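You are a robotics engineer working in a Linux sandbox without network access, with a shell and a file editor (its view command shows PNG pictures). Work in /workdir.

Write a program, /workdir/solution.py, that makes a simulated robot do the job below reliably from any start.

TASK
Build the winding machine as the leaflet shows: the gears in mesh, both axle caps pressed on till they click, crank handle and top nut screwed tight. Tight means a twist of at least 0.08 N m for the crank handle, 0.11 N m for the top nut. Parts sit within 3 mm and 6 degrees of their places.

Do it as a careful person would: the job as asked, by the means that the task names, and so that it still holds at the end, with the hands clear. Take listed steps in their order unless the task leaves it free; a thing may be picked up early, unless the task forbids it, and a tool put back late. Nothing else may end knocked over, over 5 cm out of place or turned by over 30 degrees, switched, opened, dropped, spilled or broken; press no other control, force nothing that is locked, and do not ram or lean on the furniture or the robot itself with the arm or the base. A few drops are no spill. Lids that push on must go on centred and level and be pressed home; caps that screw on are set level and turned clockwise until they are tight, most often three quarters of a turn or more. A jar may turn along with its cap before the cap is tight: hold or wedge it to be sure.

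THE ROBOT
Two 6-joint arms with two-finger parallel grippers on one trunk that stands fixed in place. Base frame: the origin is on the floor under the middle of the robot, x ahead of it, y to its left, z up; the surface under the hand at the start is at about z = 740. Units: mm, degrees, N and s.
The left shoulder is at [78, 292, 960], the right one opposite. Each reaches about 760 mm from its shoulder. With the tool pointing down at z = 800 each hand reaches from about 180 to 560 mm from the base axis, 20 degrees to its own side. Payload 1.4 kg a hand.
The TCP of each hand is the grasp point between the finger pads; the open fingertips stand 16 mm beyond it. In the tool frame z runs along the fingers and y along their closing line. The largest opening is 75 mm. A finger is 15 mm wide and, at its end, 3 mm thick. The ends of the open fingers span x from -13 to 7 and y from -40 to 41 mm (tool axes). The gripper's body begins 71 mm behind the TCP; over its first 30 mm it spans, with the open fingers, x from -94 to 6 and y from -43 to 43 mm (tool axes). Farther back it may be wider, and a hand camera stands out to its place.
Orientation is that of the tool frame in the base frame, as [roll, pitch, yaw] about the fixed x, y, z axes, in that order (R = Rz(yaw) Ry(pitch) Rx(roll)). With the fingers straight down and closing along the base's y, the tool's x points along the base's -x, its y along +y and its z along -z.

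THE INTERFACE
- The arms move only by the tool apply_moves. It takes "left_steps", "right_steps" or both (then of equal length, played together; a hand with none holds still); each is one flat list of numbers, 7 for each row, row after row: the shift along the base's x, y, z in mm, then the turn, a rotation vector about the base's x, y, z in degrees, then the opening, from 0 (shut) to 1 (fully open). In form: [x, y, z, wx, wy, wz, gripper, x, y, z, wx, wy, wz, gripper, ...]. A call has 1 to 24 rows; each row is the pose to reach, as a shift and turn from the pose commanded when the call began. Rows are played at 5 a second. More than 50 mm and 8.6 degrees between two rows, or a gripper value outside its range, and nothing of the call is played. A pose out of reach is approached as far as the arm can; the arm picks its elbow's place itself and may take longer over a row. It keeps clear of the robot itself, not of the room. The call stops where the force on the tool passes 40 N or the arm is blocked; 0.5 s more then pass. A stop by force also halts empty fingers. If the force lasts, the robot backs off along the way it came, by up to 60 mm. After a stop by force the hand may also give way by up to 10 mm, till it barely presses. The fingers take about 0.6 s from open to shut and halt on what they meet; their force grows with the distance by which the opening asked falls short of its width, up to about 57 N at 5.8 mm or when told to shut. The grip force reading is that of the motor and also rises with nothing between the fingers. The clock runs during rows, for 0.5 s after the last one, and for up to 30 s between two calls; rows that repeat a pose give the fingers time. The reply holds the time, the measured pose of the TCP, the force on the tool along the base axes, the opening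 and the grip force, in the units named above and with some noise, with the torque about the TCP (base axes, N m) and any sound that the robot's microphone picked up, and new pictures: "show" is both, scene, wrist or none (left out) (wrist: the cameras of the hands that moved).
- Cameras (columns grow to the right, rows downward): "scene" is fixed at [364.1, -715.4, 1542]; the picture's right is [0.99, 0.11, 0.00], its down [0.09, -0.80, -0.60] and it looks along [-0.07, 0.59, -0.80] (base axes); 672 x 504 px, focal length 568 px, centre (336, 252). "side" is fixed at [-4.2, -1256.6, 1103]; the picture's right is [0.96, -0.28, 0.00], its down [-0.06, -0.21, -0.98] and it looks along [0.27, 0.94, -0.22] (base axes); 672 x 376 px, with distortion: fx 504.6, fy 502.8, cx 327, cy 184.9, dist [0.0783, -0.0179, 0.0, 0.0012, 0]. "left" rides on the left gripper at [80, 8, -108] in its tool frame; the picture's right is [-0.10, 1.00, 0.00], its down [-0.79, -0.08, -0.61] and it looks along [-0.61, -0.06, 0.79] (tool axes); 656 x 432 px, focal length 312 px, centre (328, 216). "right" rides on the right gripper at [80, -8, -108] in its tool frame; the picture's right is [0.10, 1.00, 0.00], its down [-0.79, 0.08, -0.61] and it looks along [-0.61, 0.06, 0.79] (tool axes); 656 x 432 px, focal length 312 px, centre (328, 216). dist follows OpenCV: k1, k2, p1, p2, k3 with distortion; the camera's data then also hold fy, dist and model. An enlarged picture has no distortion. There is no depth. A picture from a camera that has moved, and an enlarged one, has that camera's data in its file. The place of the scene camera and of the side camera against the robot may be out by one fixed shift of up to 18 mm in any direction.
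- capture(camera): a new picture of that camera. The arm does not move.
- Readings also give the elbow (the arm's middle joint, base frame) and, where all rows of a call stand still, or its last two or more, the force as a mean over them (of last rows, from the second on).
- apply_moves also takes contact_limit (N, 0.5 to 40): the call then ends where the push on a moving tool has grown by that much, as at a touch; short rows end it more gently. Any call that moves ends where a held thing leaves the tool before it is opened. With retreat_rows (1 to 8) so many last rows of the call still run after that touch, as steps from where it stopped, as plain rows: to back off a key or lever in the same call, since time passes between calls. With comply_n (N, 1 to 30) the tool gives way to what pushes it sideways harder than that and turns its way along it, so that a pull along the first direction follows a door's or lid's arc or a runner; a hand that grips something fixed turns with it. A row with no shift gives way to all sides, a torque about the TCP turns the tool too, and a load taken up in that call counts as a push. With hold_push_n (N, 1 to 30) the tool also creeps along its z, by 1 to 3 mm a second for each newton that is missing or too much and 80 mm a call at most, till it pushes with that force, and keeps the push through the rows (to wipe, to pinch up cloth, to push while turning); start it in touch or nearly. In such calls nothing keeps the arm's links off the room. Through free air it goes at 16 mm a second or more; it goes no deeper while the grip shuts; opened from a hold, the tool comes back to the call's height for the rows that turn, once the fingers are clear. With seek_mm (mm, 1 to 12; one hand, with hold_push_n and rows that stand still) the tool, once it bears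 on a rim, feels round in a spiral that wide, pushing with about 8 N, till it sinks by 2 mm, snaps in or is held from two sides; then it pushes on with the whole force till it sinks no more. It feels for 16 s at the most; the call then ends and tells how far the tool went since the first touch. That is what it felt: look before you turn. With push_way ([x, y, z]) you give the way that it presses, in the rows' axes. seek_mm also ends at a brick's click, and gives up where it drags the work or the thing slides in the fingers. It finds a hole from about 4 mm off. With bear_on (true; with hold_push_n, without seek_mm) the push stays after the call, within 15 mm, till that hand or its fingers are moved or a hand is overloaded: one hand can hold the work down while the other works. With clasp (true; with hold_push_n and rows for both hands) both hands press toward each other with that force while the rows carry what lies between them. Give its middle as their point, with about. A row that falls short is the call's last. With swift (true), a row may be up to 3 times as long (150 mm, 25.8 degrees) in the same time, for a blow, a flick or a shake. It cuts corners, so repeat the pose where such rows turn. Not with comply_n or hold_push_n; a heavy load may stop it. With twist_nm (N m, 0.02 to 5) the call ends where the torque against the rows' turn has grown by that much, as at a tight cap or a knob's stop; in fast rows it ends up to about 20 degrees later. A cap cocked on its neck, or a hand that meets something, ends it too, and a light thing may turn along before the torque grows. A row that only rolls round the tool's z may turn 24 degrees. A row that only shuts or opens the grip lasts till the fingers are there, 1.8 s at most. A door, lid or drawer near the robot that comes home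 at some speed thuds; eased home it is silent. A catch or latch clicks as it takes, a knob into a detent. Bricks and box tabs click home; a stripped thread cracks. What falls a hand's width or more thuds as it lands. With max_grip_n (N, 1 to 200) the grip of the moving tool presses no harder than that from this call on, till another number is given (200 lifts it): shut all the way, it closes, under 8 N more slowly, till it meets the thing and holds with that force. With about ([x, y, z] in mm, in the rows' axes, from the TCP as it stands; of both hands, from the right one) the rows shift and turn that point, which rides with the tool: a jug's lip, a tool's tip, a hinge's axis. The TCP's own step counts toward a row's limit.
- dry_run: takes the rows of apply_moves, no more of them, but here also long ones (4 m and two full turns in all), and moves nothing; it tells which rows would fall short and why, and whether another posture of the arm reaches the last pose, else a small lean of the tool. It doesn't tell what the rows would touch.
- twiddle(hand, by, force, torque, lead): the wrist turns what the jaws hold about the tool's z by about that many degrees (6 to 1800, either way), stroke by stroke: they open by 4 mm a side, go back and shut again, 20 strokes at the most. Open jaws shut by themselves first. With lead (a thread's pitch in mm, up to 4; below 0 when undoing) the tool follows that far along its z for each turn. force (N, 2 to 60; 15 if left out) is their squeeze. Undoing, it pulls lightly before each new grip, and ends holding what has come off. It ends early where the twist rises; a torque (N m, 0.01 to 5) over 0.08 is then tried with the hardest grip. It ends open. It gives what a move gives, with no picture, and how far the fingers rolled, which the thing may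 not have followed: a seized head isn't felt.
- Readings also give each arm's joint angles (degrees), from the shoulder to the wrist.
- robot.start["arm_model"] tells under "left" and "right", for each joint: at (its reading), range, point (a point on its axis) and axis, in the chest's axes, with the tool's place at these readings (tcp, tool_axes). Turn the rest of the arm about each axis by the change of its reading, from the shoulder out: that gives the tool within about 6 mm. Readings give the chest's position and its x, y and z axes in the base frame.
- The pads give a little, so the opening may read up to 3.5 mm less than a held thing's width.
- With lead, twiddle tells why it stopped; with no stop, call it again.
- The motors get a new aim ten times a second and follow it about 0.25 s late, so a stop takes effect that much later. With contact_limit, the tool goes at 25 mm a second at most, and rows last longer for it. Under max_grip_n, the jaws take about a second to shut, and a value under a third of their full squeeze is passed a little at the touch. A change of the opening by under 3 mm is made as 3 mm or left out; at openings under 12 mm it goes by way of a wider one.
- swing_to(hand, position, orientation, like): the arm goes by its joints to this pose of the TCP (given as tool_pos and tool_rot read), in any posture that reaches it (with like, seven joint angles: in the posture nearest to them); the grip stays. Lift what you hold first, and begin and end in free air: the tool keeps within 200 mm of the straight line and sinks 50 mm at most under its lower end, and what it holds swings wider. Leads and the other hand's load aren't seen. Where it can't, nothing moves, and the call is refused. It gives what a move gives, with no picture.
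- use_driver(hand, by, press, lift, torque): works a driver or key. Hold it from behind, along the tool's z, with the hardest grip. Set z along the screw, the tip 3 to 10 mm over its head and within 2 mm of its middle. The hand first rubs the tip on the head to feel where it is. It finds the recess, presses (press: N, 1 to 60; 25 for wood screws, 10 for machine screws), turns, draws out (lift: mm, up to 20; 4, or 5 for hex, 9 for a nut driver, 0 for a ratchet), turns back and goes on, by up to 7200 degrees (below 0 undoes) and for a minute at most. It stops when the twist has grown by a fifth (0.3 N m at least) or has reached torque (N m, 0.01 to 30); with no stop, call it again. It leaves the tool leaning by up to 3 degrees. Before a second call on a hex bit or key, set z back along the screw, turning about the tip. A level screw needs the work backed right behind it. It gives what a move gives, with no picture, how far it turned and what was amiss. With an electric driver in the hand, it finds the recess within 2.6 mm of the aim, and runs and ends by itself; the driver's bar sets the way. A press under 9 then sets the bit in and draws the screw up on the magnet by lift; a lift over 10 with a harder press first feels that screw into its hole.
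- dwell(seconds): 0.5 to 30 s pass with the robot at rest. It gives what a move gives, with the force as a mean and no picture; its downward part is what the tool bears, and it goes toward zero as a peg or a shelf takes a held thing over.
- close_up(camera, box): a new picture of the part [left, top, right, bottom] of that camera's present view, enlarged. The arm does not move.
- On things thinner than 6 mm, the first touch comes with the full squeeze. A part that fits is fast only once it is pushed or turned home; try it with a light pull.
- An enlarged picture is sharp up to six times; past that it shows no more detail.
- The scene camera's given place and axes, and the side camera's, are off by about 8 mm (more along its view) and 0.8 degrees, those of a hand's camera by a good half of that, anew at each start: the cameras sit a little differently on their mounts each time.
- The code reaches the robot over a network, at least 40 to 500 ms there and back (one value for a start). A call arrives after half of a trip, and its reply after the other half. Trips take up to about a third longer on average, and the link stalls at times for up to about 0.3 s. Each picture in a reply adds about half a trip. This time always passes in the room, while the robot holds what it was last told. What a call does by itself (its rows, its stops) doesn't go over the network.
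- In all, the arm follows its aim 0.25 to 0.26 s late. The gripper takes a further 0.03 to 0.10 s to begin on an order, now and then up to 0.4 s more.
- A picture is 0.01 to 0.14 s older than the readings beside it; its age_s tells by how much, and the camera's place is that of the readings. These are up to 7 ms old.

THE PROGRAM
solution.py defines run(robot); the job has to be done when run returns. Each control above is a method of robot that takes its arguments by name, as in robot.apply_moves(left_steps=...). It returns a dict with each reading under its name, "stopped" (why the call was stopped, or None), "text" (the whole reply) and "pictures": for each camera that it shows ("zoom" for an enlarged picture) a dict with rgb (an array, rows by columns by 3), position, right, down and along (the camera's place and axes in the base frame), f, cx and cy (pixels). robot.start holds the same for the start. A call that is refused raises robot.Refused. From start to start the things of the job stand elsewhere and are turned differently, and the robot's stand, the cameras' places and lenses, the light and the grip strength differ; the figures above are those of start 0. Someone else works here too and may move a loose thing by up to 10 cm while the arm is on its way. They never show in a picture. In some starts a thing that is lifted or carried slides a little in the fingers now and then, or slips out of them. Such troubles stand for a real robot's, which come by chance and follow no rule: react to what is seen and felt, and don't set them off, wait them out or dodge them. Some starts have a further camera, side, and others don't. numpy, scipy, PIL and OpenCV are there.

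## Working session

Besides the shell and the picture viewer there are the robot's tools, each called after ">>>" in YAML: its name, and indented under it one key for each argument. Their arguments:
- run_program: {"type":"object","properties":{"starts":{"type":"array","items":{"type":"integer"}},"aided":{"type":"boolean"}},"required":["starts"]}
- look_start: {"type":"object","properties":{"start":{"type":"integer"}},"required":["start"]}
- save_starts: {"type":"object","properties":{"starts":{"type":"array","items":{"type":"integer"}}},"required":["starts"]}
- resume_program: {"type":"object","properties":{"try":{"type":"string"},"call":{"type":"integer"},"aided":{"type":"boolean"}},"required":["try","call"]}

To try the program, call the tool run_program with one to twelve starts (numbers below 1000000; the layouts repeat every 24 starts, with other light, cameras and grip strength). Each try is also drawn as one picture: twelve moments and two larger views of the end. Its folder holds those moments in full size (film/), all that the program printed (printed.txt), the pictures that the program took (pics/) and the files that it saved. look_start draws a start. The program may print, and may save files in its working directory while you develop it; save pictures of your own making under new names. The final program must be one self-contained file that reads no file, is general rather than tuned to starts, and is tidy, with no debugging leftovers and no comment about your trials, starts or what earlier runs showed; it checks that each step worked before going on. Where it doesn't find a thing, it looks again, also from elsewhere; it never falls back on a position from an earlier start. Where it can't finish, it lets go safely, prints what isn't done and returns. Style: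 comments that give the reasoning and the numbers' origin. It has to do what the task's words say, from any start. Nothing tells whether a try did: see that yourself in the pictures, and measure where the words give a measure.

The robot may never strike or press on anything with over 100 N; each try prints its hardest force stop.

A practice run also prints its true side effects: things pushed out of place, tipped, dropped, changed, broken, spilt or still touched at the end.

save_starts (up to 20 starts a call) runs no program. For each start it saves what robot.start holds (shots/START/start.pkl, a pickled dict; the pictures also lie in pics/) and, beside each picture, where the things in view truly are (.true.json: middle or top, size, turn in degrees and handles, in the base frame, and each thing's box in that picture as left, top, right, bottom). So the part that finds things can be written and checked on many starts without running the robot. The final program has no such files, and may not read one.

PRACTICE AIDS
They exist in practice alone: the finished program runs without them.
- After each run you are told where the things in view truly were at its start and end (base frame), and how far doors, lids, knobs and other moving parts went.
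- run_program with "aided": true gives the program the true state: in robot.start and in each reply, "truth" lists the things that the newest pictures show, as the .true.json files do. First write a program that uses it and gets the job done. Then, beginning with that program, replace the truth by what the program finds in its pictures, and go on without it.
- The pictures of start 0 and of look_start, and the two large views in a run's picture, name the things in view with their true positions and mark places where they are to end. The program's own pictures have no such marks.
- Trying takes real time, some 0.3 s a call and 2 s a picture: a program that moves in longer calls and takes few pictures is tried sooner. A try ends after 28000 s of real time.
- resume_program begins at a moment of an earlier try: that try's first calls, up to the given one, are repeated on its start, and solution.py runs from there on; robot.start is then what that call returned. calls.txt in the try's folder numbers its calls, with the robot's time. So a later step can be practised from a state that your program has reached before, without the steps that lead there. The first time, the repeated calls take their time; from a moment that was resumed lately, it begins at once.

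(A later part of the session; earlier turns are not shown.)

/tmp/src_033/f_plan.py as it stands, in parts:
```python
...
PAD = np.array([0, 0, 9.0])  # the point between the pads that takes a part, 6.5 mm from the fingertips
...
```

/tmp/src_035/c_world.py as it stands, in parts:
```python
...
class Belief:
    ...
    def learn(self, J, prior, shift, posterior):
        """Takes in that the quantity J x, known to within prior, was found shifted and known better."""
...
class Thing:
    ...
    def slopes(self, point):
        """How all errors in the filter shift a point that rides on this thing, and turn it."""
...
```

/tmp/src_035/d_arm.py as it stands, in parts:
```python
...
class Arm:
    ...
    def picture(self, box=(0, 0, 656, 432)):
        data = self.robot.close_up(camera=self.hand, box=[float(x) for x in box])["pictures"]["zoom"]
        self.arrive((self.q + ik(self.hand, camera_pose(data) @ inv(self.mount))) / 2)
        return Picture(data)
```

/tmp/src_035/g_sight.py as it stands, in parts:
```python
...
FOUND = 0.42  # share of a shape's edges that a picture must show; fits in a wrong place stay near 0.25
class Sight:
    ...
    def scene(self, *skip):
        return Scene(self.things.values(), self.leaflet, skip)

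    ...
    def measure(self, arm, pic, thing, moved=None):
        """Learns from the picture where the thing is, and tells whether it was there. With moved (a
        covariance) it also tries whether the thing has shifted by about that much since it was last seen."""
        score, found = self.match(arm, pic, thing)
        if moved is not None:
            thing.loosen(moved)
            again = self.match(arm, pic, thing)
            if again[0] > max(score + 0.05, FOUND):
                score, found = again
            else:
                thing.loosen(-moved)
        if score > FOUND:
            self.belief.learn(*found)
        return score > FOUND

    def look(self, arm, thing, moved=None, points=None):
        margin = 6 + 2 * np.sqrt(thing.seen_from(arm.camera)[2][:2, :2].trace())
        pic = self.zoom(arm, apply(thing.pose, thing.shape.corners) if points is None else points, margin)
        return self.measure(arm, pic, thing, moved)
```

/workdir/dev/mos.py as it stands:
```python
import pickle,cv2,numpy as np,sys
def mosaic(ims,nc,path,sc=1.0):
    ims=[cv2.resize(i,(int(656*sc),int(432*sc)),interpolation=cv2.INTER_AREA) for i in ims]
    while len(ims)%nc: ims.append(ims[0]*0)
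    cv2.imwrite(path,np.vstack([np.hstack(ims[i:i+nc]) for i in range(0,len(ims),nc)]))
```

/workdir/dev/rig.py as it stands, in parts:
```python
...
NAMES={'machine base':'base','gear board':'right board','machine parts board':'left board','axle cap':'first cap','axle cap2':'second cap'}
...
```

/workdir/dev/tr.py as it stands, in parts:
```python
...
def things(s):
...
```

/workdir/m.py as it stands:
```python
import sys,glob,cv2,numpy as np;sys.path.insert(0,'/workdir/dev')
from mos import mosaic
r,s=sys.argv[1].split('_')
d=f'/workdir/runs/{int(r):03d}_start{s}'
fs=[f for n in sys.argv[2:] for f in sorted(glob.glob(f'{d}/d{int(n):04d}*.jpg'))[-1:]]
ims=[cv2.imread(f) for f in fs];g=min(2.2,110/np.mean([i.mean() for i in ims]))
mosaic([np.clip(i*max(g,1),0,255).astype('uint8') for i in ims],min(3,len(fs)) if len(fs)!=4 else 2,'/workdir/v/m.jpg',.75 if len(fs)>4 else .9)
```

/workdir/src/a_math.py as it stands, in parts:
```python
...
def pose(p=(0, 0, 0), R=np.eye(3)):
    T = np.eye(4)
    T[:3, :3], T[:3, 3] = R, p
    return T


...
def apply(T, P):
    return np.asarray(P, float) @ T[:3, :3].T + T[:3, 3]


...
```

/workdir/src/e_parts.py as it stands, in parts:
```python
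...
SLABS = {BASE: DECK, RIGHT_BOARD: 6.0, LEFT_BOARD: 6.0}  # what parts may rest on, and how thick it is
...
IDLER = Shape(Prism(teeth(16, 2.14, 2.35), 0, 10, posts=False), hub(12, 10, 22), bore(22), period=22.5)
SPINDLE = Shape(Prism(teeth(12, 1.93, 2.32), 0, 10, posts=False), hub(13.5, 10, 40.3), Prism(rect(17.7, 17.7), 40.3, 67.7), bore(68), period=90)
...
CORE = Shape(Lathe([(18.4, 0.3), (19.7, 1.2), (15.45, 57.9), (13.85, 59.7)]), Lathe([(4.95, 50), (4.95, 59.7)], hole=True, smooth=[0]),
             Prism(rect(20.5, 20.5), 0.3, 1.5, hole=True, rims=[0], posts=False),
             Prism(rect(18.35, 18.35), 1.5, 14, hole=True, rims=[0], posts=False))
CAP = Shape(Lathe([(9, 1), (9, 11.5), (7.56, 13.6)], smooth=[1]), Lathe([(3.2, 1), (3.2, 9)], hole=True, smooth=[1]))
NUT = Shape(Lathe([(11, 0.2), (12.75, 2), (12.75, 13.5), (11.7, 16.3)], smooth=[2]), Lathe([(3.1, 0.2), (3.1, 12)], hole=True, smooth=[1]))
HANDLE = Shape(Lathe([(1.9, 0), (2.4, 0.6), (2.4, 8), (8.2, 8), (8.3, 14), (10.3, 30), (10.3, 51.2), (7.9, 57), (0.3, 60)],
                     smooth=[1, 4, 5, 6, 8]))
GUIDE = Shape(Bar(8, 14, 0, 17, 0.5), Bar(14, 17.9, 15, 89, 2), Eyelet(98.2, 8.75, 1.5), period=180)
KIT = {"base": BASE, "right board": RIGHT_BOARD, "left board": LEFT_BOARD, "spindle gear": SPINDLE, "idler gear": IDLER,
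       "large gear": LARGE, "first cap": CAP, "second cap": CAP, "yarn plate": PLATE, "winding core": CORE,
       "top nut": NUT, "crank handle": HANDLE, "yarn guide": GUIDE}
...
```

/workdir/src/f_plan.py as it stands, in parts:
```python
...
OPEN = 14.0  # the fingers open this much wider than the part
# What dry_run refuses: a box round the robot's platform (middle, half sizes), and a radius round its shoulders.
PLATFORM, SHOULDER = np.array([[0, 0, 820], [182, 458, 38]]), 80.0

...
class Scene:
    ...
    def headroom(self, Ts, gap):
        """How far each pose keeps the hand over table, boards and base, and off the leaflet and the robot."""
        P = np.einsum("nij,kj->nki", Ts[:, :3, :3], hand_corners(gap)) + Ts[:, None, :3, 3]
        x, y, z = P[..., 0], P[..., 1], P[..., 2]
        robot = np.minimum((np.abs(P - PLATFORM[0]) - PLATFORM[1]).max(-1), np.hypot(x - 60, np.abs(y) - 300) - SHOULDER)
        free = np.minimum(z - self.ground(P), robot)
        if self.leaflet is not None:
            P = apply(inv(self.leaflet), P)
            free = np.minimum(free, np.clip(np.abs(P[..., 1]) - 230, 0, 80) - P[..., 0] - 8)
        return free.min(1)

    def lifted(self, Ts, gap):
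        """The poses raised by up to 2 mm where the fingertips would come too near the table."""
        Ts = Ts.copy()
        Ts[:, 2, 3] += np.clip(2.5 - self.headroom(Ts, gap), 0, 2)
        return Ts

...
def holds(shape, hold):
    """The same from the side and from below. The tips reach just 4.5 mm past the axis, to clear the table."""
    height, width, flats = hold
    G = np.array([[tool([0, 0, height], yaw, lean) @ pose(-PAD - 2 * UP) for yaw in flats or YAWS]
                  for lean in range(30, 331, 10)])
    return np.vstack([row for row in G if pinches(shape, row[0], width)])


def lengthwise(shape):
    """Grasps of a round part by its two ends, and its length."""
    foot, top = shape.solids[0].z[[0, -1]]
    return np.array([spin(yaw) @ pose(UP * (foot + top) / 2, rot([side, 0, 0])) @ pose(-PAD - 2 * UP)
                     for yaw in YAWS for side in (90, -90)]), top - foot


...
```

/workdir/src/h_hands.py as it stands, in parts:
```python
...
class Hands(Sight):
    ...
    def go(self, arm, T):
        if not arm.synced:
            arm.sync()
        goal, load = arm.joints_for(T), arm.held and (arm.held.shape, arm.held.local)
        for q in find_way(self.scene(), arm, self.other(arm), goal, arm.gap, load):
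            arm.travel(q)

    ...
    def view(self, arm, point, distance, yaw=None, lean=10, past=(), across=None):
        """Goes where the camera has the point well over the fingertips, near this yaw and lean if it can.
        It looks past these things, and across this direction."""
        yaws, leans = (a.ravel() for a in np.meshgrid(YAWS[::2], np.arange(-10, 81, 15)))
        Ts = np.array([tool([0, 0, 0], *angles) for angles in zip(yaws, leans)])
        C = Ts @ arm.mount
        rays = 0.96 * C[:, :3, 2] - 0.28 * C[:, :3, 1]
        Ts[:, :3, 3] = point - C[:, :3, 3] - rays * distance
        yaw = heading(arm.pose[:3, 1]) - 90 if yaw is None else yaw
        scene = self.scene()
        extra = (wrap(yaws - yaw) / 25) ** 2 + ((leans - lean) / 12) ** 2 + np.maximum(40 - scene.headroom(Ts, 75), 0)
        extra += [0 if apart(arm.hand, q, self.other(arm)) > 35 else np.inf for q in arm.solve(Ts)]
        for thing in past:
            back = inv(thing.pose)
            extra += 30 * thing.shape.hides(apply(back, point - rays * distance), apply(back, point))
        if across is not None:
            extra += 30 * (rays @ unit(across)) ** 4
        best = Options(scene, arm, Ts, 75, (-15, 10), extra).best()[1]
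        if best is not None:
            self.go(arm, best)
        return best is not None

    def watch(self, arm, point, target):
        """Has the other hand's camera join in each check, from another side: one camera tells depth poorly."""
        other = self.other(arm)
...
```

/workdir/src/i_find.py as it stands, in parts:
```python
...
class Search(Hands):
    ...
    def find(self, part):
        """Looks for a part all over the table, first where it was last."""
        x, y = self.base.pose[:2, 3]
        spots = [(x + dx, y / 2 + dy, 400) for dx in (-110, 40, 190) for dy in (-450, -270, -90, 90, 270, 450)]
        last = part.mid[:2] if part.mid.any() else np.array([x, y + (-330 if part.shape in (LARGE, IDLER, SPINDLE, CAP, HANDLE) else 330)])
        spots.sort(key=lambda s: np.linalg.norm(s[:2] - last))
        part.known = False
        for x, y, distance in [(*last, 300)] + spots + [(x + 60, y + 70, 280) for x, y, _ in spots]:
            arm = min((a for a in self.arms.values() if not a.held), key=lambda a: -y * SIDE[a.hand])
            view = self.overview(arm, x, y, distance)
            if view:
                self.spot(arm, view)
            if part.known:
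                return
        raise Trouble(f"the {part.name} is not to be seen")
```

>>> run_program:
  starts: [6,2,10,17]
  aided: true

```text
start 6: the program ran to its end; ended at 150 s after 73 calls; force stops 0; side effects: none; picture: runs/035_start6/film.png
truly, at the start (base frame, mm): machine base middle [440.0, -132.0, 816.0], turned 62.0 degrees; large gear middle [523.0, -387.0, 757.0], turned -89.0 degrees; idler gear middle [312.0, -357.0, 756.0], turned 165.0 degrees; spindle gear middle [344.0, -459.0, 780.0], turned 138.0 degrees; yarn plate middle [564.0, 129.0, 754.0], turned -115.0 degrees; winding core middle [511.0, 301.0, 774.0], turned -177.0 degrees; yarn guide middle [526.0, 235.0, 801.0], turned 0.0 degrees; axle cap middle [566.0, -559.0, 747.0], turned -73.0 degrees; axle cap middle [426.0, -552.0, 747.0], turned 175.0 degrees; crank handle middle [429.0, -385.0, 755.0], turned 148.0 degrees; top nut middle [418.0, 194.0, 754.0], turned -54.0 degrees; gear board middle [459.0, -424.0, 749.0], turned -89.0 degrees; machine parts board middle [466.0, 175.0, 751.0], turned -90.0 degrees
truly, at the end (base frame, mm): machine base middle [440.0, -132.0, 816.0], turned 62.0 degrees; large gear middle [523.0, -387.0, 757.0], turned -89.0 degrees; idler gear middle [312.0, -357.0, 756.0], turned 165.0 degrees; spindle gear middle [344.0, -459.0, 780.0], turned 138.0 degrees; yarn plate middle [564.0, 129.0, 754.0], turned -115.0 degrees; winding core middle [511.0, 301.0, 774.0], turned -177.0 degrees; yarn guide middle [526.0, 235.0, 801.0], turned 0.0 degrees; axle cap middle [566.0, -559.0, 747.0], turned -73.0 degrees; axle cap middle [426.0, -552.0, 747.0], turned 175.0 degrees; crank handle middle [411.0, -401.0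, 755.0], turned 176.0 degrees; top nut middle [418.0, 194.0, 754.0], turned -54.0 degrees; gear board middle [459.0, -424.0, 749.0], turned -89.0 degrees; machine parts board middle [466.0, 175.0, 751.0], turned -90.0 degrees; machine leaflet middle [742.0, -122.0, 873.0], turned -91.0 degrees
EXC Stopped('the right arm was stopped in row 7 (right hand): the held thing left the tool; the commanded pose is now the measured one') ['line:190', 'follow:120', 'follow:158', 'send:124', 'heed:132']

start 2: the program ran to its end; ended at 121 s after 57 calls; force stops 0; side effects: none; picture: runs/035_start2/film.png
truly, at the start (base frame, mm): machine base middle [497.0, -49.0, 816.0], turned -70.0 degrees; large gear middle [616.0, -447.0, 757.0], turned 8.0 degrees; idler gear middle [345.0, -453.0, 756.0], turned -36.0 degrees; spindle gear middle [496.0, -259.0, 780.0], turned -12.0 degrees; yarn plate middle [517.0, 214.0, 754.0], turned 28.0 degrees; winding core middle [321.0, 201.0, 774.0], turned 137.0 degrees; yarn guide middle [510.0, 368.0, 801.0], turned 9.0 degrees; axle cap middle [377.0, -366.0, 753.0], turned 149.0 degrees; axle cap middle [361.0, -261.0, 753.0], turned 67.0 degrees; crank handle middle [602.0, -317.0, 755.0], turned 171.0 degrees; top nut middle [600.0, 365.0, 752.0], turned -90.0 degrees; gear board middle [478.0, -345.0, 749.0], turned -93.0 degrees; machine parts board middle [460.0, 300.0, 751.0], turned -81.0 degrees
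truly, at the end (base frame, mm): machine base middle [497.0, -49.0, 816.0], turned -70.0 degrees; large gear middle [616.0, -447.0, 757.0], turned 8.0 degrees; idler gear middle [345.0, -453.0, 756.0], turned -36.0 degrees; spindle gear middle [496.0, -259.0, 780.0], turned -12.0 degrees; yarn plate middle [517.0, 214.0, 754.0], turned 28.0 degrees; winding core middle [321.0, 201.0, 774.0], turned 137.0 degrees; yarn guide middle [510.0, 368.0, 801.0], turned 9.0 degrees; axle cap middle [377.0, -366.0, 753.0], turned 149.0 degrees; axle cap middle [361.0, -261.0, 753.0], turned 67.0 degrees; crank handle middle [602.0, -317.0, 755.0], turned 171.0 degrees; top nut middle [600.0, 365.0, 752.0], turned -90.0 degrees; gear board middle [478.0, -345.0, 749.0], turned -93.0 degrees
truly, parts that move: light switch rocker turns from -7 (shut) to 7 (open) degrees: 7 at the start, 7 to 7 on the way, 7 at the end
EXC Stopped('the left arm fell 45 mm short') ['view:54', 'go:27', 'travel:182', 'follow:120', 'follow:162']

start 10: the program ran to its end; ended at 126 s after 58 calls; force stops 0; side effects: none; picture: runs/035_start10/film.png
truly, at the start (base frame, mm): machine base middle [523.0, -115.0, 816.0], turned -178.0 degrees; large gear middle [577.0, -271.0, 757.0], turned 91.0 degrees; idler gear middle [423.0, -453.0, 756.0], turned -78.0 degrees; spindle gear middle [455.0, -293.0, 780.0], turned -153.0 degrees; yarn plate middle [717.0, 207.0, 754.0], turned -165.0 degrees; winding core middle [533.0, 343.0, 776.0], turned -126.0 degrees; yarn guide middle [644.0, 294.0, 801.0], turned -2.0 degrees; axle cap middle [432.0, -351.0, 753.0], turned 162.0 degrees; axle cap middle [496.0, -504.0, 750.0], turned 28.0 degrees; crank handle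 middle [678.0, -468.0, 755.0], turned -70.0 degrees; top nut middle [488.0, 120.0, 752.0], turned -1.0 degrees; machine parts board middle [582.0, 235.0, 751.0], turned -92.0 degrees; gear board middle [566.0, -385.0, 749.0], turned -90.0 degrees
truly, at the end (base frame, mm): machine base middle [523.0, -115.0, 816.0], turned -178.0 degrees; large gear middle [577.0, -271.0, 757.0], turned 91.0 degrees; idler gear middle [423.0, -453.0, 756.0], turned -78.0 degrees; spindle gear middle [455.0, -293.0, 780.0], turned -153.0 degrees; yarn plate middle [717.0, 207.0, 754.0], turned -165.0 degrees; winding core middle [533.0, 343.0, 776.0], turned -126.0 degrees; yarn guide middle [644.0, 294.0, 801.0], turned -2.0 degrees; axle cap middle [432.0, -351.0, 753.0], turned 162.0 degrees; axle cap middle [496.0, -504.0, 750.0], turned 28.0 degrees; crank handle middle [678.0, -468.0, 755.0], turned -70.0 degrees; top nut middle [488.0, 120.0, 752.0], turned -1.0 degrees; gear board middle [566.0, -385.0, 749.0], turned -90.0 degrees
EXC Stopped('the left arm fell 22 mm short') ['view:54', 'go:27', 'travel:182', 'follow:120', 'follow:162']

start 17: the program ran to its end; ended at 123 s after 54 calls; force stops 0; side effects: none; picture: runs/035_start17/film.png
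truly, at the start (base frame, mm): machine base middle [324.0, -83.0, 816.0], turned -178.0 degrees; large gear middle [432.0, -276.0, 757.0], turned -172.0 degrees; idler gear middle [219.0, -287.0, 756.0], turned 175.0 degrees; spindle gear middle [468.0, -455.0, 780.0], turned -44.0 degrees; yarn plate middle [250.0, 193.0, 754.0], turned -81.0 degrees; winding core middle [416.0, 287.0, 776.0], turned -94.0 degrees; yarn guide middle [424.0, 341.0, 801.0], turned 5.0 degrees; axle cap middle [207.0, -421.0, 747.0], turned 43.0 degrees; axle cap middle [365.0, -364.0, 753.0], turned 32.0 degrees; crank handle middle [185.0, -388.0, 749.0], turned 36.0 degrees; top nut middle [471.0, 336.0, 754.0], turned -85.0 degrees; machine parts board middle [369.0, 277.0, 751.0], turned -85.0 degrees; gear board middle [369.0, -371.0, 749.0], turned -89.0 degrees; machine leaflet middle [649.0, -112.0, 873.0], turned -90.0 degrees
truly, at the end (base frame, mm): machine base middle [324.0, -83.0, 816.0], turned -178.0 degrees; large gear middle [432.0, -276.0, 757.0], turned -172.0 degrees; idler gear middle [219.0, -287.0, 756.0], turned 175.0 degrees; spindle gear middle [468.0, -455.0, 780.0], turned -44.0 degrees; yarn plate middle [250.0, 193.0, 754.0], turned -81.0 degrees; winding core middle [416.0, 287.0, 776.0], turned -94.0 degrees; yarn guide middle [424.0, 341.0, 801.0], turned 5.0 degrees; axle cap middle [207.0, -421.0, 747.0], turned 43.0 degrees; axle cap middle [365.0, -364.0, 753.0], turned 32.0 degrees; crank handle middle [185.0, -388.0, 749.0], turned 36.0 degrees; top nut middle [471.0, 336.0, 754.0], turned -85.0 degrees; gear board middle [369.0, -371.0, 749.0], turned -89.0 degrees; machine parts board middle [369.0, 277.0, 751.0], turned -85.0 degrees
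EXC Stopped('the left arm fell 52 mm short') ['view:54', 'go:27', 'travel:182', 'follow:120', 'follow:162']
```

```bash
cd /workdir; for s in 2 10 17; do grep -A1 "FOLLOW\|##" runs/035_start$s/log.txt | cut -c1-330; done; sed -n '/checkpoint/,$p' runs/035_start6/log.txt | grep -v '^  *File\|^    [ ~a-z^]*[~^]' | cut -c1-420 | head -30
```

```text
   ## 56 left hand out of reach, approached as far as the arm can: row 19 (row 19: the arm would meet the robot's body; short by 7.0 mm and 0.0 degrees)
TROUBLE 57 the left arm fell 45 mm short ['overview:149', '<genexpr>:149', 'view:54', 'go:27', 'travel:182', 'follow:162']
FOLLOW 57 the left arm fell 45 mm short from [-11.22  -2.55 109.29  54.87  80.75 -31.75] to [ 89.64  14.69 105.24  62.51  81.49  67.58] at [ 74.78  13.8  103.95  62.17  81.88  54.48] [74.8, 13.8, 0.0, 104.0, 62.2, 81.9, 54.5] [ 86.26  -1.65 921.81] [-1.4, 5.2, -1.8]
== checkpoint 57  t=121 real=135 cpu=53
   ## 57 left hand out of reach, approached as far as the arm can: row 16 (row 16: the arm would meet the robot's body; short by 9.0 mm and 1.0 degrees)
TROUBLE 58 the left arm fell 22 mm short ['overview:149', '<genexpr>:149', 'view:54', 'go:27', 'travel:182', 'follow:162']
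FOLLOW 58 the left arm fell 22 mm short from [ -5.05   1.18 106.27  52.83  80.42 -24.95] to [ 89.    12.44 108.54  60.92  79.57  67.87] at [ 80.92  11.8  109.06  60.73  78.93  61.11] [80.9, 11.8, 0.0, 109.0, 60.7, 78.9, 61.1] [ 42.22   2.66 915.25] [0.1, -0.2, 1.1]
== checkpoint 58  t=126 real=121 cpu=42
   ## 53 left hand out of reach, approached as far as the arm can: row 16 (row 16: the arm would meet the robot's body; short by 6.0 mm and 0.0 degrees)
TROUBLE 54 the left arm fell 52 mm short ['overview:149', '<genexpr>:149', 'view:54', 'go:27', 'travel:182', 'follow:162']
FOLLOW 54 the left arm fell 52 mm short from [ -6.58 -12.05 109.75  78.14  83.82 -43.21] to [ 89.34  14.37 105.24  62.93  77.99  72.24] at [ 72.42  12.01 104.82  64.    78.09  52.21] [72.4, 12.0, 0.0, 104.8, 64.0, 78.1, 52.2] [ 95.37  11.3  925.95] [-1.3, 3.5, -2.5]
== checkpoint 54  t=123 real=128 cpu=49
== checkpoint 55  t=105 real=128 cpu=54
CMP base 2,0,-0 t0/0 y-0 | t board 2,-3,-0 t0/0 y0 | t board 2,2,-1 t0/0 y-0 | le gear 5,-2,-1 t1/0 y-0 | er gear 4,-2,-1 t11/12 y2 | ge gear 3,-2,-4 t1/0 y0 | rst cap 3,-2,-4 t179/180 | ond cap 6,-3,-1 t1/0 | n plate 2,2,-6 t0/0 y0 | ng core -0,4,-0 t12/12 | top nut 1,3,-5 t1/0 |  handle 1,-2,2 t88/88 | n guide 2,3,-4 t1/0 y-0 | leaflet [-110.97    3.31]
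tries [('handle', 96, 0.79, 0.91), ('handle', 84, 0.8, 0.9)]
   59 r k handle f1686 sc 0.79 d [ 0.1  0.  -0.5  7.1 -4.1 -2.7] 0.2s
 59 find crank handle -> 
   62 r k handle f991 sc 0.81 0.81 d [-1.5  1.7  3.1 -0.4 -0.1 -0.2] 0.4s
   65 r k handle f994 sc 0.78 0.78 d [-0.1 -0.5  0.1 -0.   0.   0.1] 0.4s
   67 r k handle f922 sc 0.78 0.79 d [ 0.4 -0.6  0.3 -0.   0.   0.1] 0.4s
 71 clasp right crank handle 17.8 -> 
   ## stop 73 stopped in row 7 (right hand): the held thing left the tool; the commanded pose is now the measured one
TROUBLE 73 the right arm was stopped in row 7 (right hand): the held thing left the tool; the commanded pose is now the measured one ['take:96', 'rise:196', 'line:190', 'follow:158', 'send:124', 'heed:132']
FOLLOW 73 the right arm was stopped in row 7 (right hand): the held thing left the tool; the commanded pose is now the measured one from [ -4.47  41.66  96.26  43.3   93.09 -63.13] to [ -4.47  38.62  94.94  47.63  93.09 -63.13] at [ -4.53  38.81  94.69  47.67  93.12 -63.11] [-4.5, 38.8, 0.0, 94.7, 47.7, 93.1, -63.1] [ 434.23 -378.    799.59] [0.2, 0.3, 0.0]
Traceback (most recent call last):
d_arm.Stopped: the right arm was stopped in row 7 (right hand): the held thing left the tool; the commanded pose is now the measured one
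```

```bash
cd /workdir; grep -v "sc 0" runs/035_start2/log.txt | cut -c1-200 | head -32; tail -8 runs/035_start6/calls.txt; python3 m.py 35_6 62 65 67; ls runs/035_start6/film | tr '\n' ' '
```

```text
rect base 0.522328 [500. -52.] 112.0
flips [0.44594572181961073, 0.8153880505958716]
tries [('handle', 96, 0.86, 0.81), ('handle', 84, 0.42, 0.81)]
tries [('g core', 94, 0.23, 0.76), ('e gear', 0, 0.79, 0.89), ('e gear', 12, 0.79, 0.88), ('e gear', 100, 0.33, 0.73), ('g core', 0, 0.24, 0.87), ('g core', 12, 0.22, 0.84)]
tries [('e gear', 0, 0.8, 0.87), (' plate', 0, 0.2, 0.69)]
insert [0.03 0.03 0.4 ]
tries [('st cap', 22, 0.91, 0.94), ('st cap', 90, 0.42, 0.75), ('st cap', 180, 0.61, 0.74), ('st cap', 0, 0.91, 0.87)]
tries [('st cap', 180, 0.62, 0.79), ('st cap', 0, 0.94, 0.93), ('st cap', 22, 0.82, 0.9), ('st cap', 90, 0.44, 0.75)]
rect right board 0.8102077 [ 476. -348.] 88.0
flips [0.8320266010223881, 0.8072375747424473]
tries [('g core', 94, 0.25, 0.46), ('e gear', 100, 0.26, 0.43), ('r gear', 10, 0.26, 0.57), ('handle', 96, 0.35, 0.56), ('handle', 84, 0.35, 0.56)]
tries [('op nut', 90, 0.31, 0.67), ('op nut', 15, 0.47, 0.75), ('op nut', 180, 0.41, 0.6), ('op nut', 0, 0.5, 0.74)]
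tries [(' plate', 0, 0.74, 0.97)]
tries [(' guide', 0, 0.82, 0.89), (' guide', 90, 0.46, 0.57), ('handle', 96, 0.37, 0.71), ('handle', 84, 0.37, 0.7)]
tries [('g core', 12, 0.6, 0.95), ('e gear', 12, 0.19, 0.87), ('g core', 94, 0.22, 0.72), ('e gear', 100, 0.18, 0.66), ('g core', 180, 0.2, 0.63), ('g core', 0, 0.6, 0.75)]
rect left board 0.80420196 [460. 304.] 100.0
flips [0.7437381059686254, 0.7872760215606606]
leaflet 0.5884713 [660. -28.] 0.0
   ## 56 left hand out of reach, approached as far as the arm can: row 19 (row 19: the arm would meet the robot's body; short by 7.0 mm and 0.0 degrees)
TROUBLE 57 the left arm fell 45 mm short ['overview:149', '<genexpr>:149', 'view:54', 'go:27', 'travel:182', 'follow:162']
FOLLOW 57 the left arm fell 45 mm short from [-11.22  -2.55 109.29  54.87  80.75 -31.75] to [ 89.64  14.69 105.24  62.51  81.49  67.58] at [ 74.78  13.8  103.95  62.17  81.88  54.48] [74.8, 13.8, 0.0,
== checkpoint 57  t=121 real=135 cpu=53
CMP base 2,1,-0 t0/0 y0 | t board 1,-2,-0 t0/0 y-180 | t board 2,2,-1 t0/0 y0 | le gear 0,0,-5 t0/0 y-0 | idler gear MISSING | ge gear 1,0,-5 t6/6 y1 | rst cap 4,-2,-3 t1/0 | ond cap 5,-2,-3 t0/0 | n 
Traceback (most recent call last):
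  File "/workdir/dev/rig.py", line 88, in run
    try: f(robot)
         ~^^^^^^^
  File "solution.py", line 7, in run
    try: w.survey()
         ~~~~~~~~^^
  File "/workdir/src/i_find.py", line 250, in survey
    self.find(part)
66 140.2 s apply_moves
67 140.3 s close_up
68 141.9 s apply_moves
69 143.0 s apply_moves
70 144.8 s apply_moves
71 146.1 s apply_moves
72 148.1 s apply_moves
73 150.2 s apply_moves
00_0s.png 01_14s.png 02_23s.png 03_36s.png 04_51s.png 05_60s.png 06_78s.png 07_85s.png 08_103s.png 09_131s.png 10_140s.png 11_150s.png 
```

View /workdir/v/m.jpg

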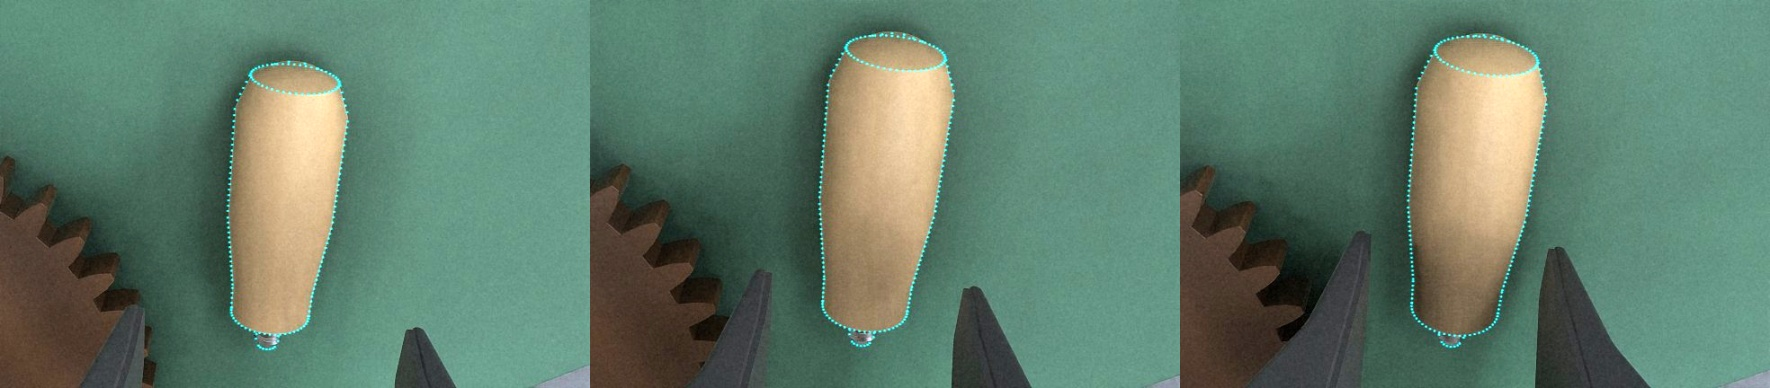

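```bash
cd /workdir; cat > /tmp/ed.py <<'E'
def sub(f,a,b):
    f='/workdir/'+(f if '/' in f else 'src/'+f);s=open(f).read();assert s.count(a)==1,(f,a,s.count(a));open(f,'w').write(s.replace(a,b))
def cut(f,a,b,new):
    """replace from the start of a up to the start of b (None: end of file)"""
    f='/workdir/'+(f if '/' in f else 'src/'+f);s=open(f).read();assert s.count(a)==1,(f,a,s.count(a));i=s.index(a);j=len(s) if b is None else s.index(b,i+1);open(f,'w').write(s[:i]+new+s[j:])
E
PYTHONPATH=/tmp python3 - <<'E'
from ed import *
sub('i_find.py',"last = part.mid[:2] if part.mid.any() else","last = part.mid[:2] if part.local[:3, 3].any() else")
sub('f_plan.py',"np.hypot(x - 60, np.abs(y) - 300) - SHOULDER)","np.hypot(x - 60, np.abs(y) - 300) - POST)\n        robot = np.minimum(robot, np.hypot(x, y) - POST)")
sub('f_plan.py',"a radius round its shoulders.\nPLATFORM, SHOULDER =","a radius round shoulders and mast.\nPLATFORM, POST =")
sub('f_plan.py',"raised by up to 2 mm","raised by up to 3.5 mm")
sub('f_plan.py',"gap), 0, 2)","gap), 0, 3.5)")
sub('f_plan.py','''"""The same from the side and from below. The tips reach just 4.5 mm past the axis, to clear the table."""''','''"""Those that fit of the grasps from all sides and from below."""''')
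sub('f_plan.py',"lean) @ pose(-PAD - 2 * UP) for yaw in flats","lean) @ pose(-PAD) for yaw in flats")
sub('f_plan.py',"0, 0])) @ pose(-PAD - 2 * UP)","0, 0])) @ pose(-PAD)")
cut('e_parts.py',"HOLDS = ",None,'''HOLDS = {IDLER: [(2, 53, ())], SPINDLE: [(24, 27, ())], CORE: [(14, 37.5, ())], CAP: [(3.5, 18, ())],
         NUT: [(4, 25.5, ())], HANDLE: [(20, 17.8, ())], GUIDE: [(32, 18, (0, 180)), (32, 14, (90, 270))]}
''')
sub('h_hands.py','''        if best is not None:
            self.go(arm, best)
        return best is not None''','''        try:
            if best is not None:
                self.go(arm, best)
        except Trouble:
            return False
        return best is not None''')
sub('g_sight.py','''        if score > FOUND:
            self.belief.learn(*found)
        return score > FOUND
''','''        if score > FOUND:
            self.belief.learn(*found)
            if thing.parent is None and thing.shape not in SLABS:
                self.settle(thing)
        return score > FOUND

    def settle(self, part):
        """A loose part touches what it rests on, which tells its height better than its size in a picture."""
        P = apply(part.pose, part.shape.corners)
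        ground = self.scene(part).ground(P + 0.3 * (P - part.mid))
        low = P[P[:, 2].argmin()]
        if np.ptp(ground) == 0 and abs(ground[0] - low[2]) < 8 and self.things["left board"].known:
            J = part.slopes(low)[2:3]
            prior = J @ self.belief.P @ J.T
            share = prior[0] / (prior[0] + 1.0 ** 2)
            self.belief.learn(J, prior, share * (ground[0] - low[2]), prior * (1 - share))
''')
E
python3 - <<'E'
import sys;sys.path.insert(0,'/workdir/dev')
from tr import things
from rig import KIT,NAMES
import numpy as np
for k in things(6):
    n=NAMES.get(k,k)
    if n in KIT: print(k,KIT[n].lo[2],KIT[n].hi[2],sorted({(tuple(things(s)[k]['foot_top_z']),things(s)[k]['size'][2]) for s in range(20) if k in things(s) and things(s)[k]['tilt']==0}))
E
grep CMP runs/035*/log.txt | grep -v print | cut -c1-420
```

```text
axle cap 1.0 13.600002 [((740.0, 754.0), 14.0), ((746.0, 760.0), 14.0)]
axle cap2 1.0 13.600002 [((740.0, 754.0), 14.0), ((746.0, 760.0), 14.0)]
crank handle 0.0 57.000007 []
gear board 0.0 18.0 [((740.0, 758.0), 18.0)]
idler gear 0.0 22.000002 [((746.0, 768.0), 22.0)]
large gear 0.0 22.000002 [((746.0, 768.0), 22.0)]
machine base 0.8 150.500006 [((740.0, 891.0), 151.0)]
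machine parts board 0.0 21.0 [((740.0, 762.0), 22.0)]
spindle gear 0.0 68.000001 [((740.0, 808.0), 68.0), ((746.0, 814.0), 68.0)]
top nut 0.2 16.300003 [((740.0, 757.0), 17.0), ((746.0, 763.0), 17.0)]
winding core 0.3 59.700003 [((740.0, 800.0), 60.0), ((746.0, 806.0), 60.0)]
yarn guide 6.169534283451128e-08 108.44149417313042 [((747.0, 856.0), 109.0)]
yarn plate 0.6 15.500003 [((746.0, 762.0), 16.0)]
runs/035_start10/log.txt:CMP base 2,-1,-0 t0/0 y0 | t board 3,-5,-0 t0/0 y-180 | t board 2,2,-1 t0/0 y0 | spindle gear MISSING | er gear 5,-7,-10 t167/13 y-0 | ge gear 2,-1,-4 t6/6 y-0 | rst cap 6,-5,-3 t0/0 | ond cap 6,-6,-2 t20/24 | n plate 1,0,-4 t0/0 y-0 | winding core MISSING | top nut 0,3,-7 t23/22 |  handle -5,0,3 t89/88 | n guide -0,3,-5 t1/0 y0 | leaflet [-112.97   -2.31]
runs/035_start17/log.txt:CMP base 7,5,-0 t0/0 y-0 | t board 5,3,-0 t0/0 y-1 | t board 8,6,-1 t0/0 y-1 | le gear 4,1,-3 t0/0 y-0 | er gear 5,3,-1 t10/10 y0 | ge gear 6,2,-2 t1/0 y-0 | rst cap 5,3,-5 t4/0 | ond cap 3,3,1 t0/0 | yarn plate MISSING | ng core 7,8,-0 t0/0 | top nut MISSING | crank handle MISSING | n guide 8,8,-4 t3/0 y-1 | leaflet [-109.97    9.31]
runs/035_start2/log.txt:CMP base 2,1,-0 t0/0 y0 | t board 1,-2,-0 t0/0 y-180 | t board 2,2,-1 t0/0 y0 | le gear 0,0,-5 t0/0 y-0 | idler gear MISSING | ge gear 1,0,-5 t6/6 y1 | rst cap 4,-2,-3 t1/0 | ond cap 5,-2,-3 t0/0 | n plate 3,1,-4 t0/0 y0 | ng core 4,4,1 t14/14 | top nut 2,2,-5 t14/21 |  handle -4,-1,1 t88/88 | n guide 1,2,-2 t0/0 y0 | leaflet [-101.    2.]
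runs/035_start6/log.txt:CMP base 2,0,-0 t0/0 y-0 | t board 2,-3,-0 t0/0 y0 | t board 2,2,-1 t0/0 y-0 | le gear 5,-2,-1 t1/0 y-0 | er gear 4,-2,-1 t11/12 y2 | ge gear 3,-2,-4 t1/0 y0 | rst cap 3,-2,-4 t179/180 | ond cap 6,-3,-1 t1/0 | n plate 2,2,-6 t0/0 y0 | ng core -0,4,-0 t12/12 | top nut 1,3,-5 t1/0 |  handle 1,-2,2 t88/88 | n guide 2,3,-4 t1/0 y-0 | leaflet [-110.97    3.31]
```

```bash
cd /workdir; grep "tries\|rect\|flips" runs/035_start10/log.txt | cut -c1-220;  grep "tries\|rect\|flips" runs/035_start17/log.txt | cut -c1-220; python3 m.py 35_10 $(ls runs/035_start10/d*over.jpg | sed 's/.*d0*\([0-9]*\)over.jpg/\1/' | head -9)
```

```text
rect base 0.7051954 [ 516. -124.] 4.0
rect base 0.8623021 [ 508. -124.] 4.0
flips [0.37369819279349503, 0.7704677099932757]
tries [('handle', 96, 0.76, 0.84), ('handle', 84, 0.35, 0.84), (' guide', 90, 0.42, 0.59)]
tries [('e gear', 0, 0.78, 0.89)]
tries [('st cap', 0, 0.85, 0.89), ('st cap', 22, 0.66, 0.89), ('st cap', 180, 0.62, 0.75), ('st cap', 90, 0.52, 0.72)]
tries [('st cap', 90, 0.63, 0.79), ('st cap', 0, 0.76, 0.91), ('st cap', 180, 0.52, 0.77), ('st cap', 22, 0.73, 0.9)]
tries [('r gear', 0, 0.78, 0.97), ('r gear', 10, 0.23, 0.95), ('r gear', 180, 0.91, 0.77)]
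rect right board 0.8125633 [ 564. -392.] 92.0
flips [0.7522522479366317, 0.7296429991025605]
tries [('handle', 96, 0.4, 0.75), ('handle', 84, 0.38, 0.75), ('r gear', 10, 0.27, 0.73), ('r gear', 0, 0.27, 0.67), ('r gear', 180, 0.36, 0.49), (' guide', 90, 0.3, 0.44)]
tries [(' plate', 0, 0.69, 0.97)]
tries [('op nut', 90, 0.33, 0.6), ('op nut', 15, 0.62, 0.7), ('op nut', 180, 0.29, 0.54), ('op nut', 0, 0.47, 0.68)]
tries [(' guide', 0, 0.79, 0.91)]
tries [('e gear', 12, 0.1, 0.61), ('g core', 12, 0.12, 0.59), ('e gear', 100, 0.08, 0.44), ('g core', 180, 0.09, 0.43), (' plate', 0, 0.07, 0.55), ('g core', 94, 0.08, 0.41)]
rect left board 0.82319695 [576. 240.] 88.0
flips [0.6594244615576811, 0.6945984968242099]
rect base 0.59733576 [344. -56.] 0.0
flips [0.3660901429197329, 0.8236949749391317]
tries [('st cap', 180, 0.59, 0.82), ('st cap', 0, 0.78, 0.93), ('st cap', 22, 0.74, 0.91), ('st cap', 90, 0.39, 0.75)]
tries [('e gear', 0, 0.73, 0.95), ('g core', 0, 0.33, 0.93), ('g core', 12, 0.29, 0.84), ('e gear', 12, 0.73, 0.83), ('g core', 94, 0.25, 0.68), ('e gear', 100, 0.24, 0.68)]
tries [('st cap', 22, 0.92, 0.92), ('st cap', 180, 0.61, 0.74), ('st cap', 90, 0.31, 0.72), ('st cap', 0, 0.92, 0.85)]
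tries [('e gear', 0, 0.83, 0.89)]
tries [('r gear', 10, 0.82, 0.81), ('r gear', 0, 0.82, 0.77), ('r gear', 180, 0.93, 0.58), ('e gear', 12, 0.25, 0.7), ('g core', 12, 0.26, 0.68), ('g core', 94, 0.31, 0.51)]
tries [('handle', 84, 0.32, 0.75), ('handle', 96, 0.32, 0.73)]
rect right board 0.7939136 [ 368. -372.] 88.0
flips [0.7983074421088218, 0.8090125777970203]
tries [(' guide', 0, 0.72, 0.83), ('e gear', 100, 0.28, 0.58), ('g core', 94, 0.3, 0.57), ('e gear', 12, 0.24, 0.7), ('g core', 0, 0.25, 0.69), ('e gear', 0, 0.26, 0.69)]
tries [('g core', 0, 0.62, 0.97), ('g core', 94, 0.21, 0.77), ('e gear', 0, 0.11, 0.89), ('g core', 12, 0.62, 0.88), ('g core', 180, 0.2, 0.73), ('e gear', 12, 0.11, 0.85)]
rect left board 0.7914969 [372. 288.] 92.0
flips [0.6772122124569244, 0.7057064480884147]
```

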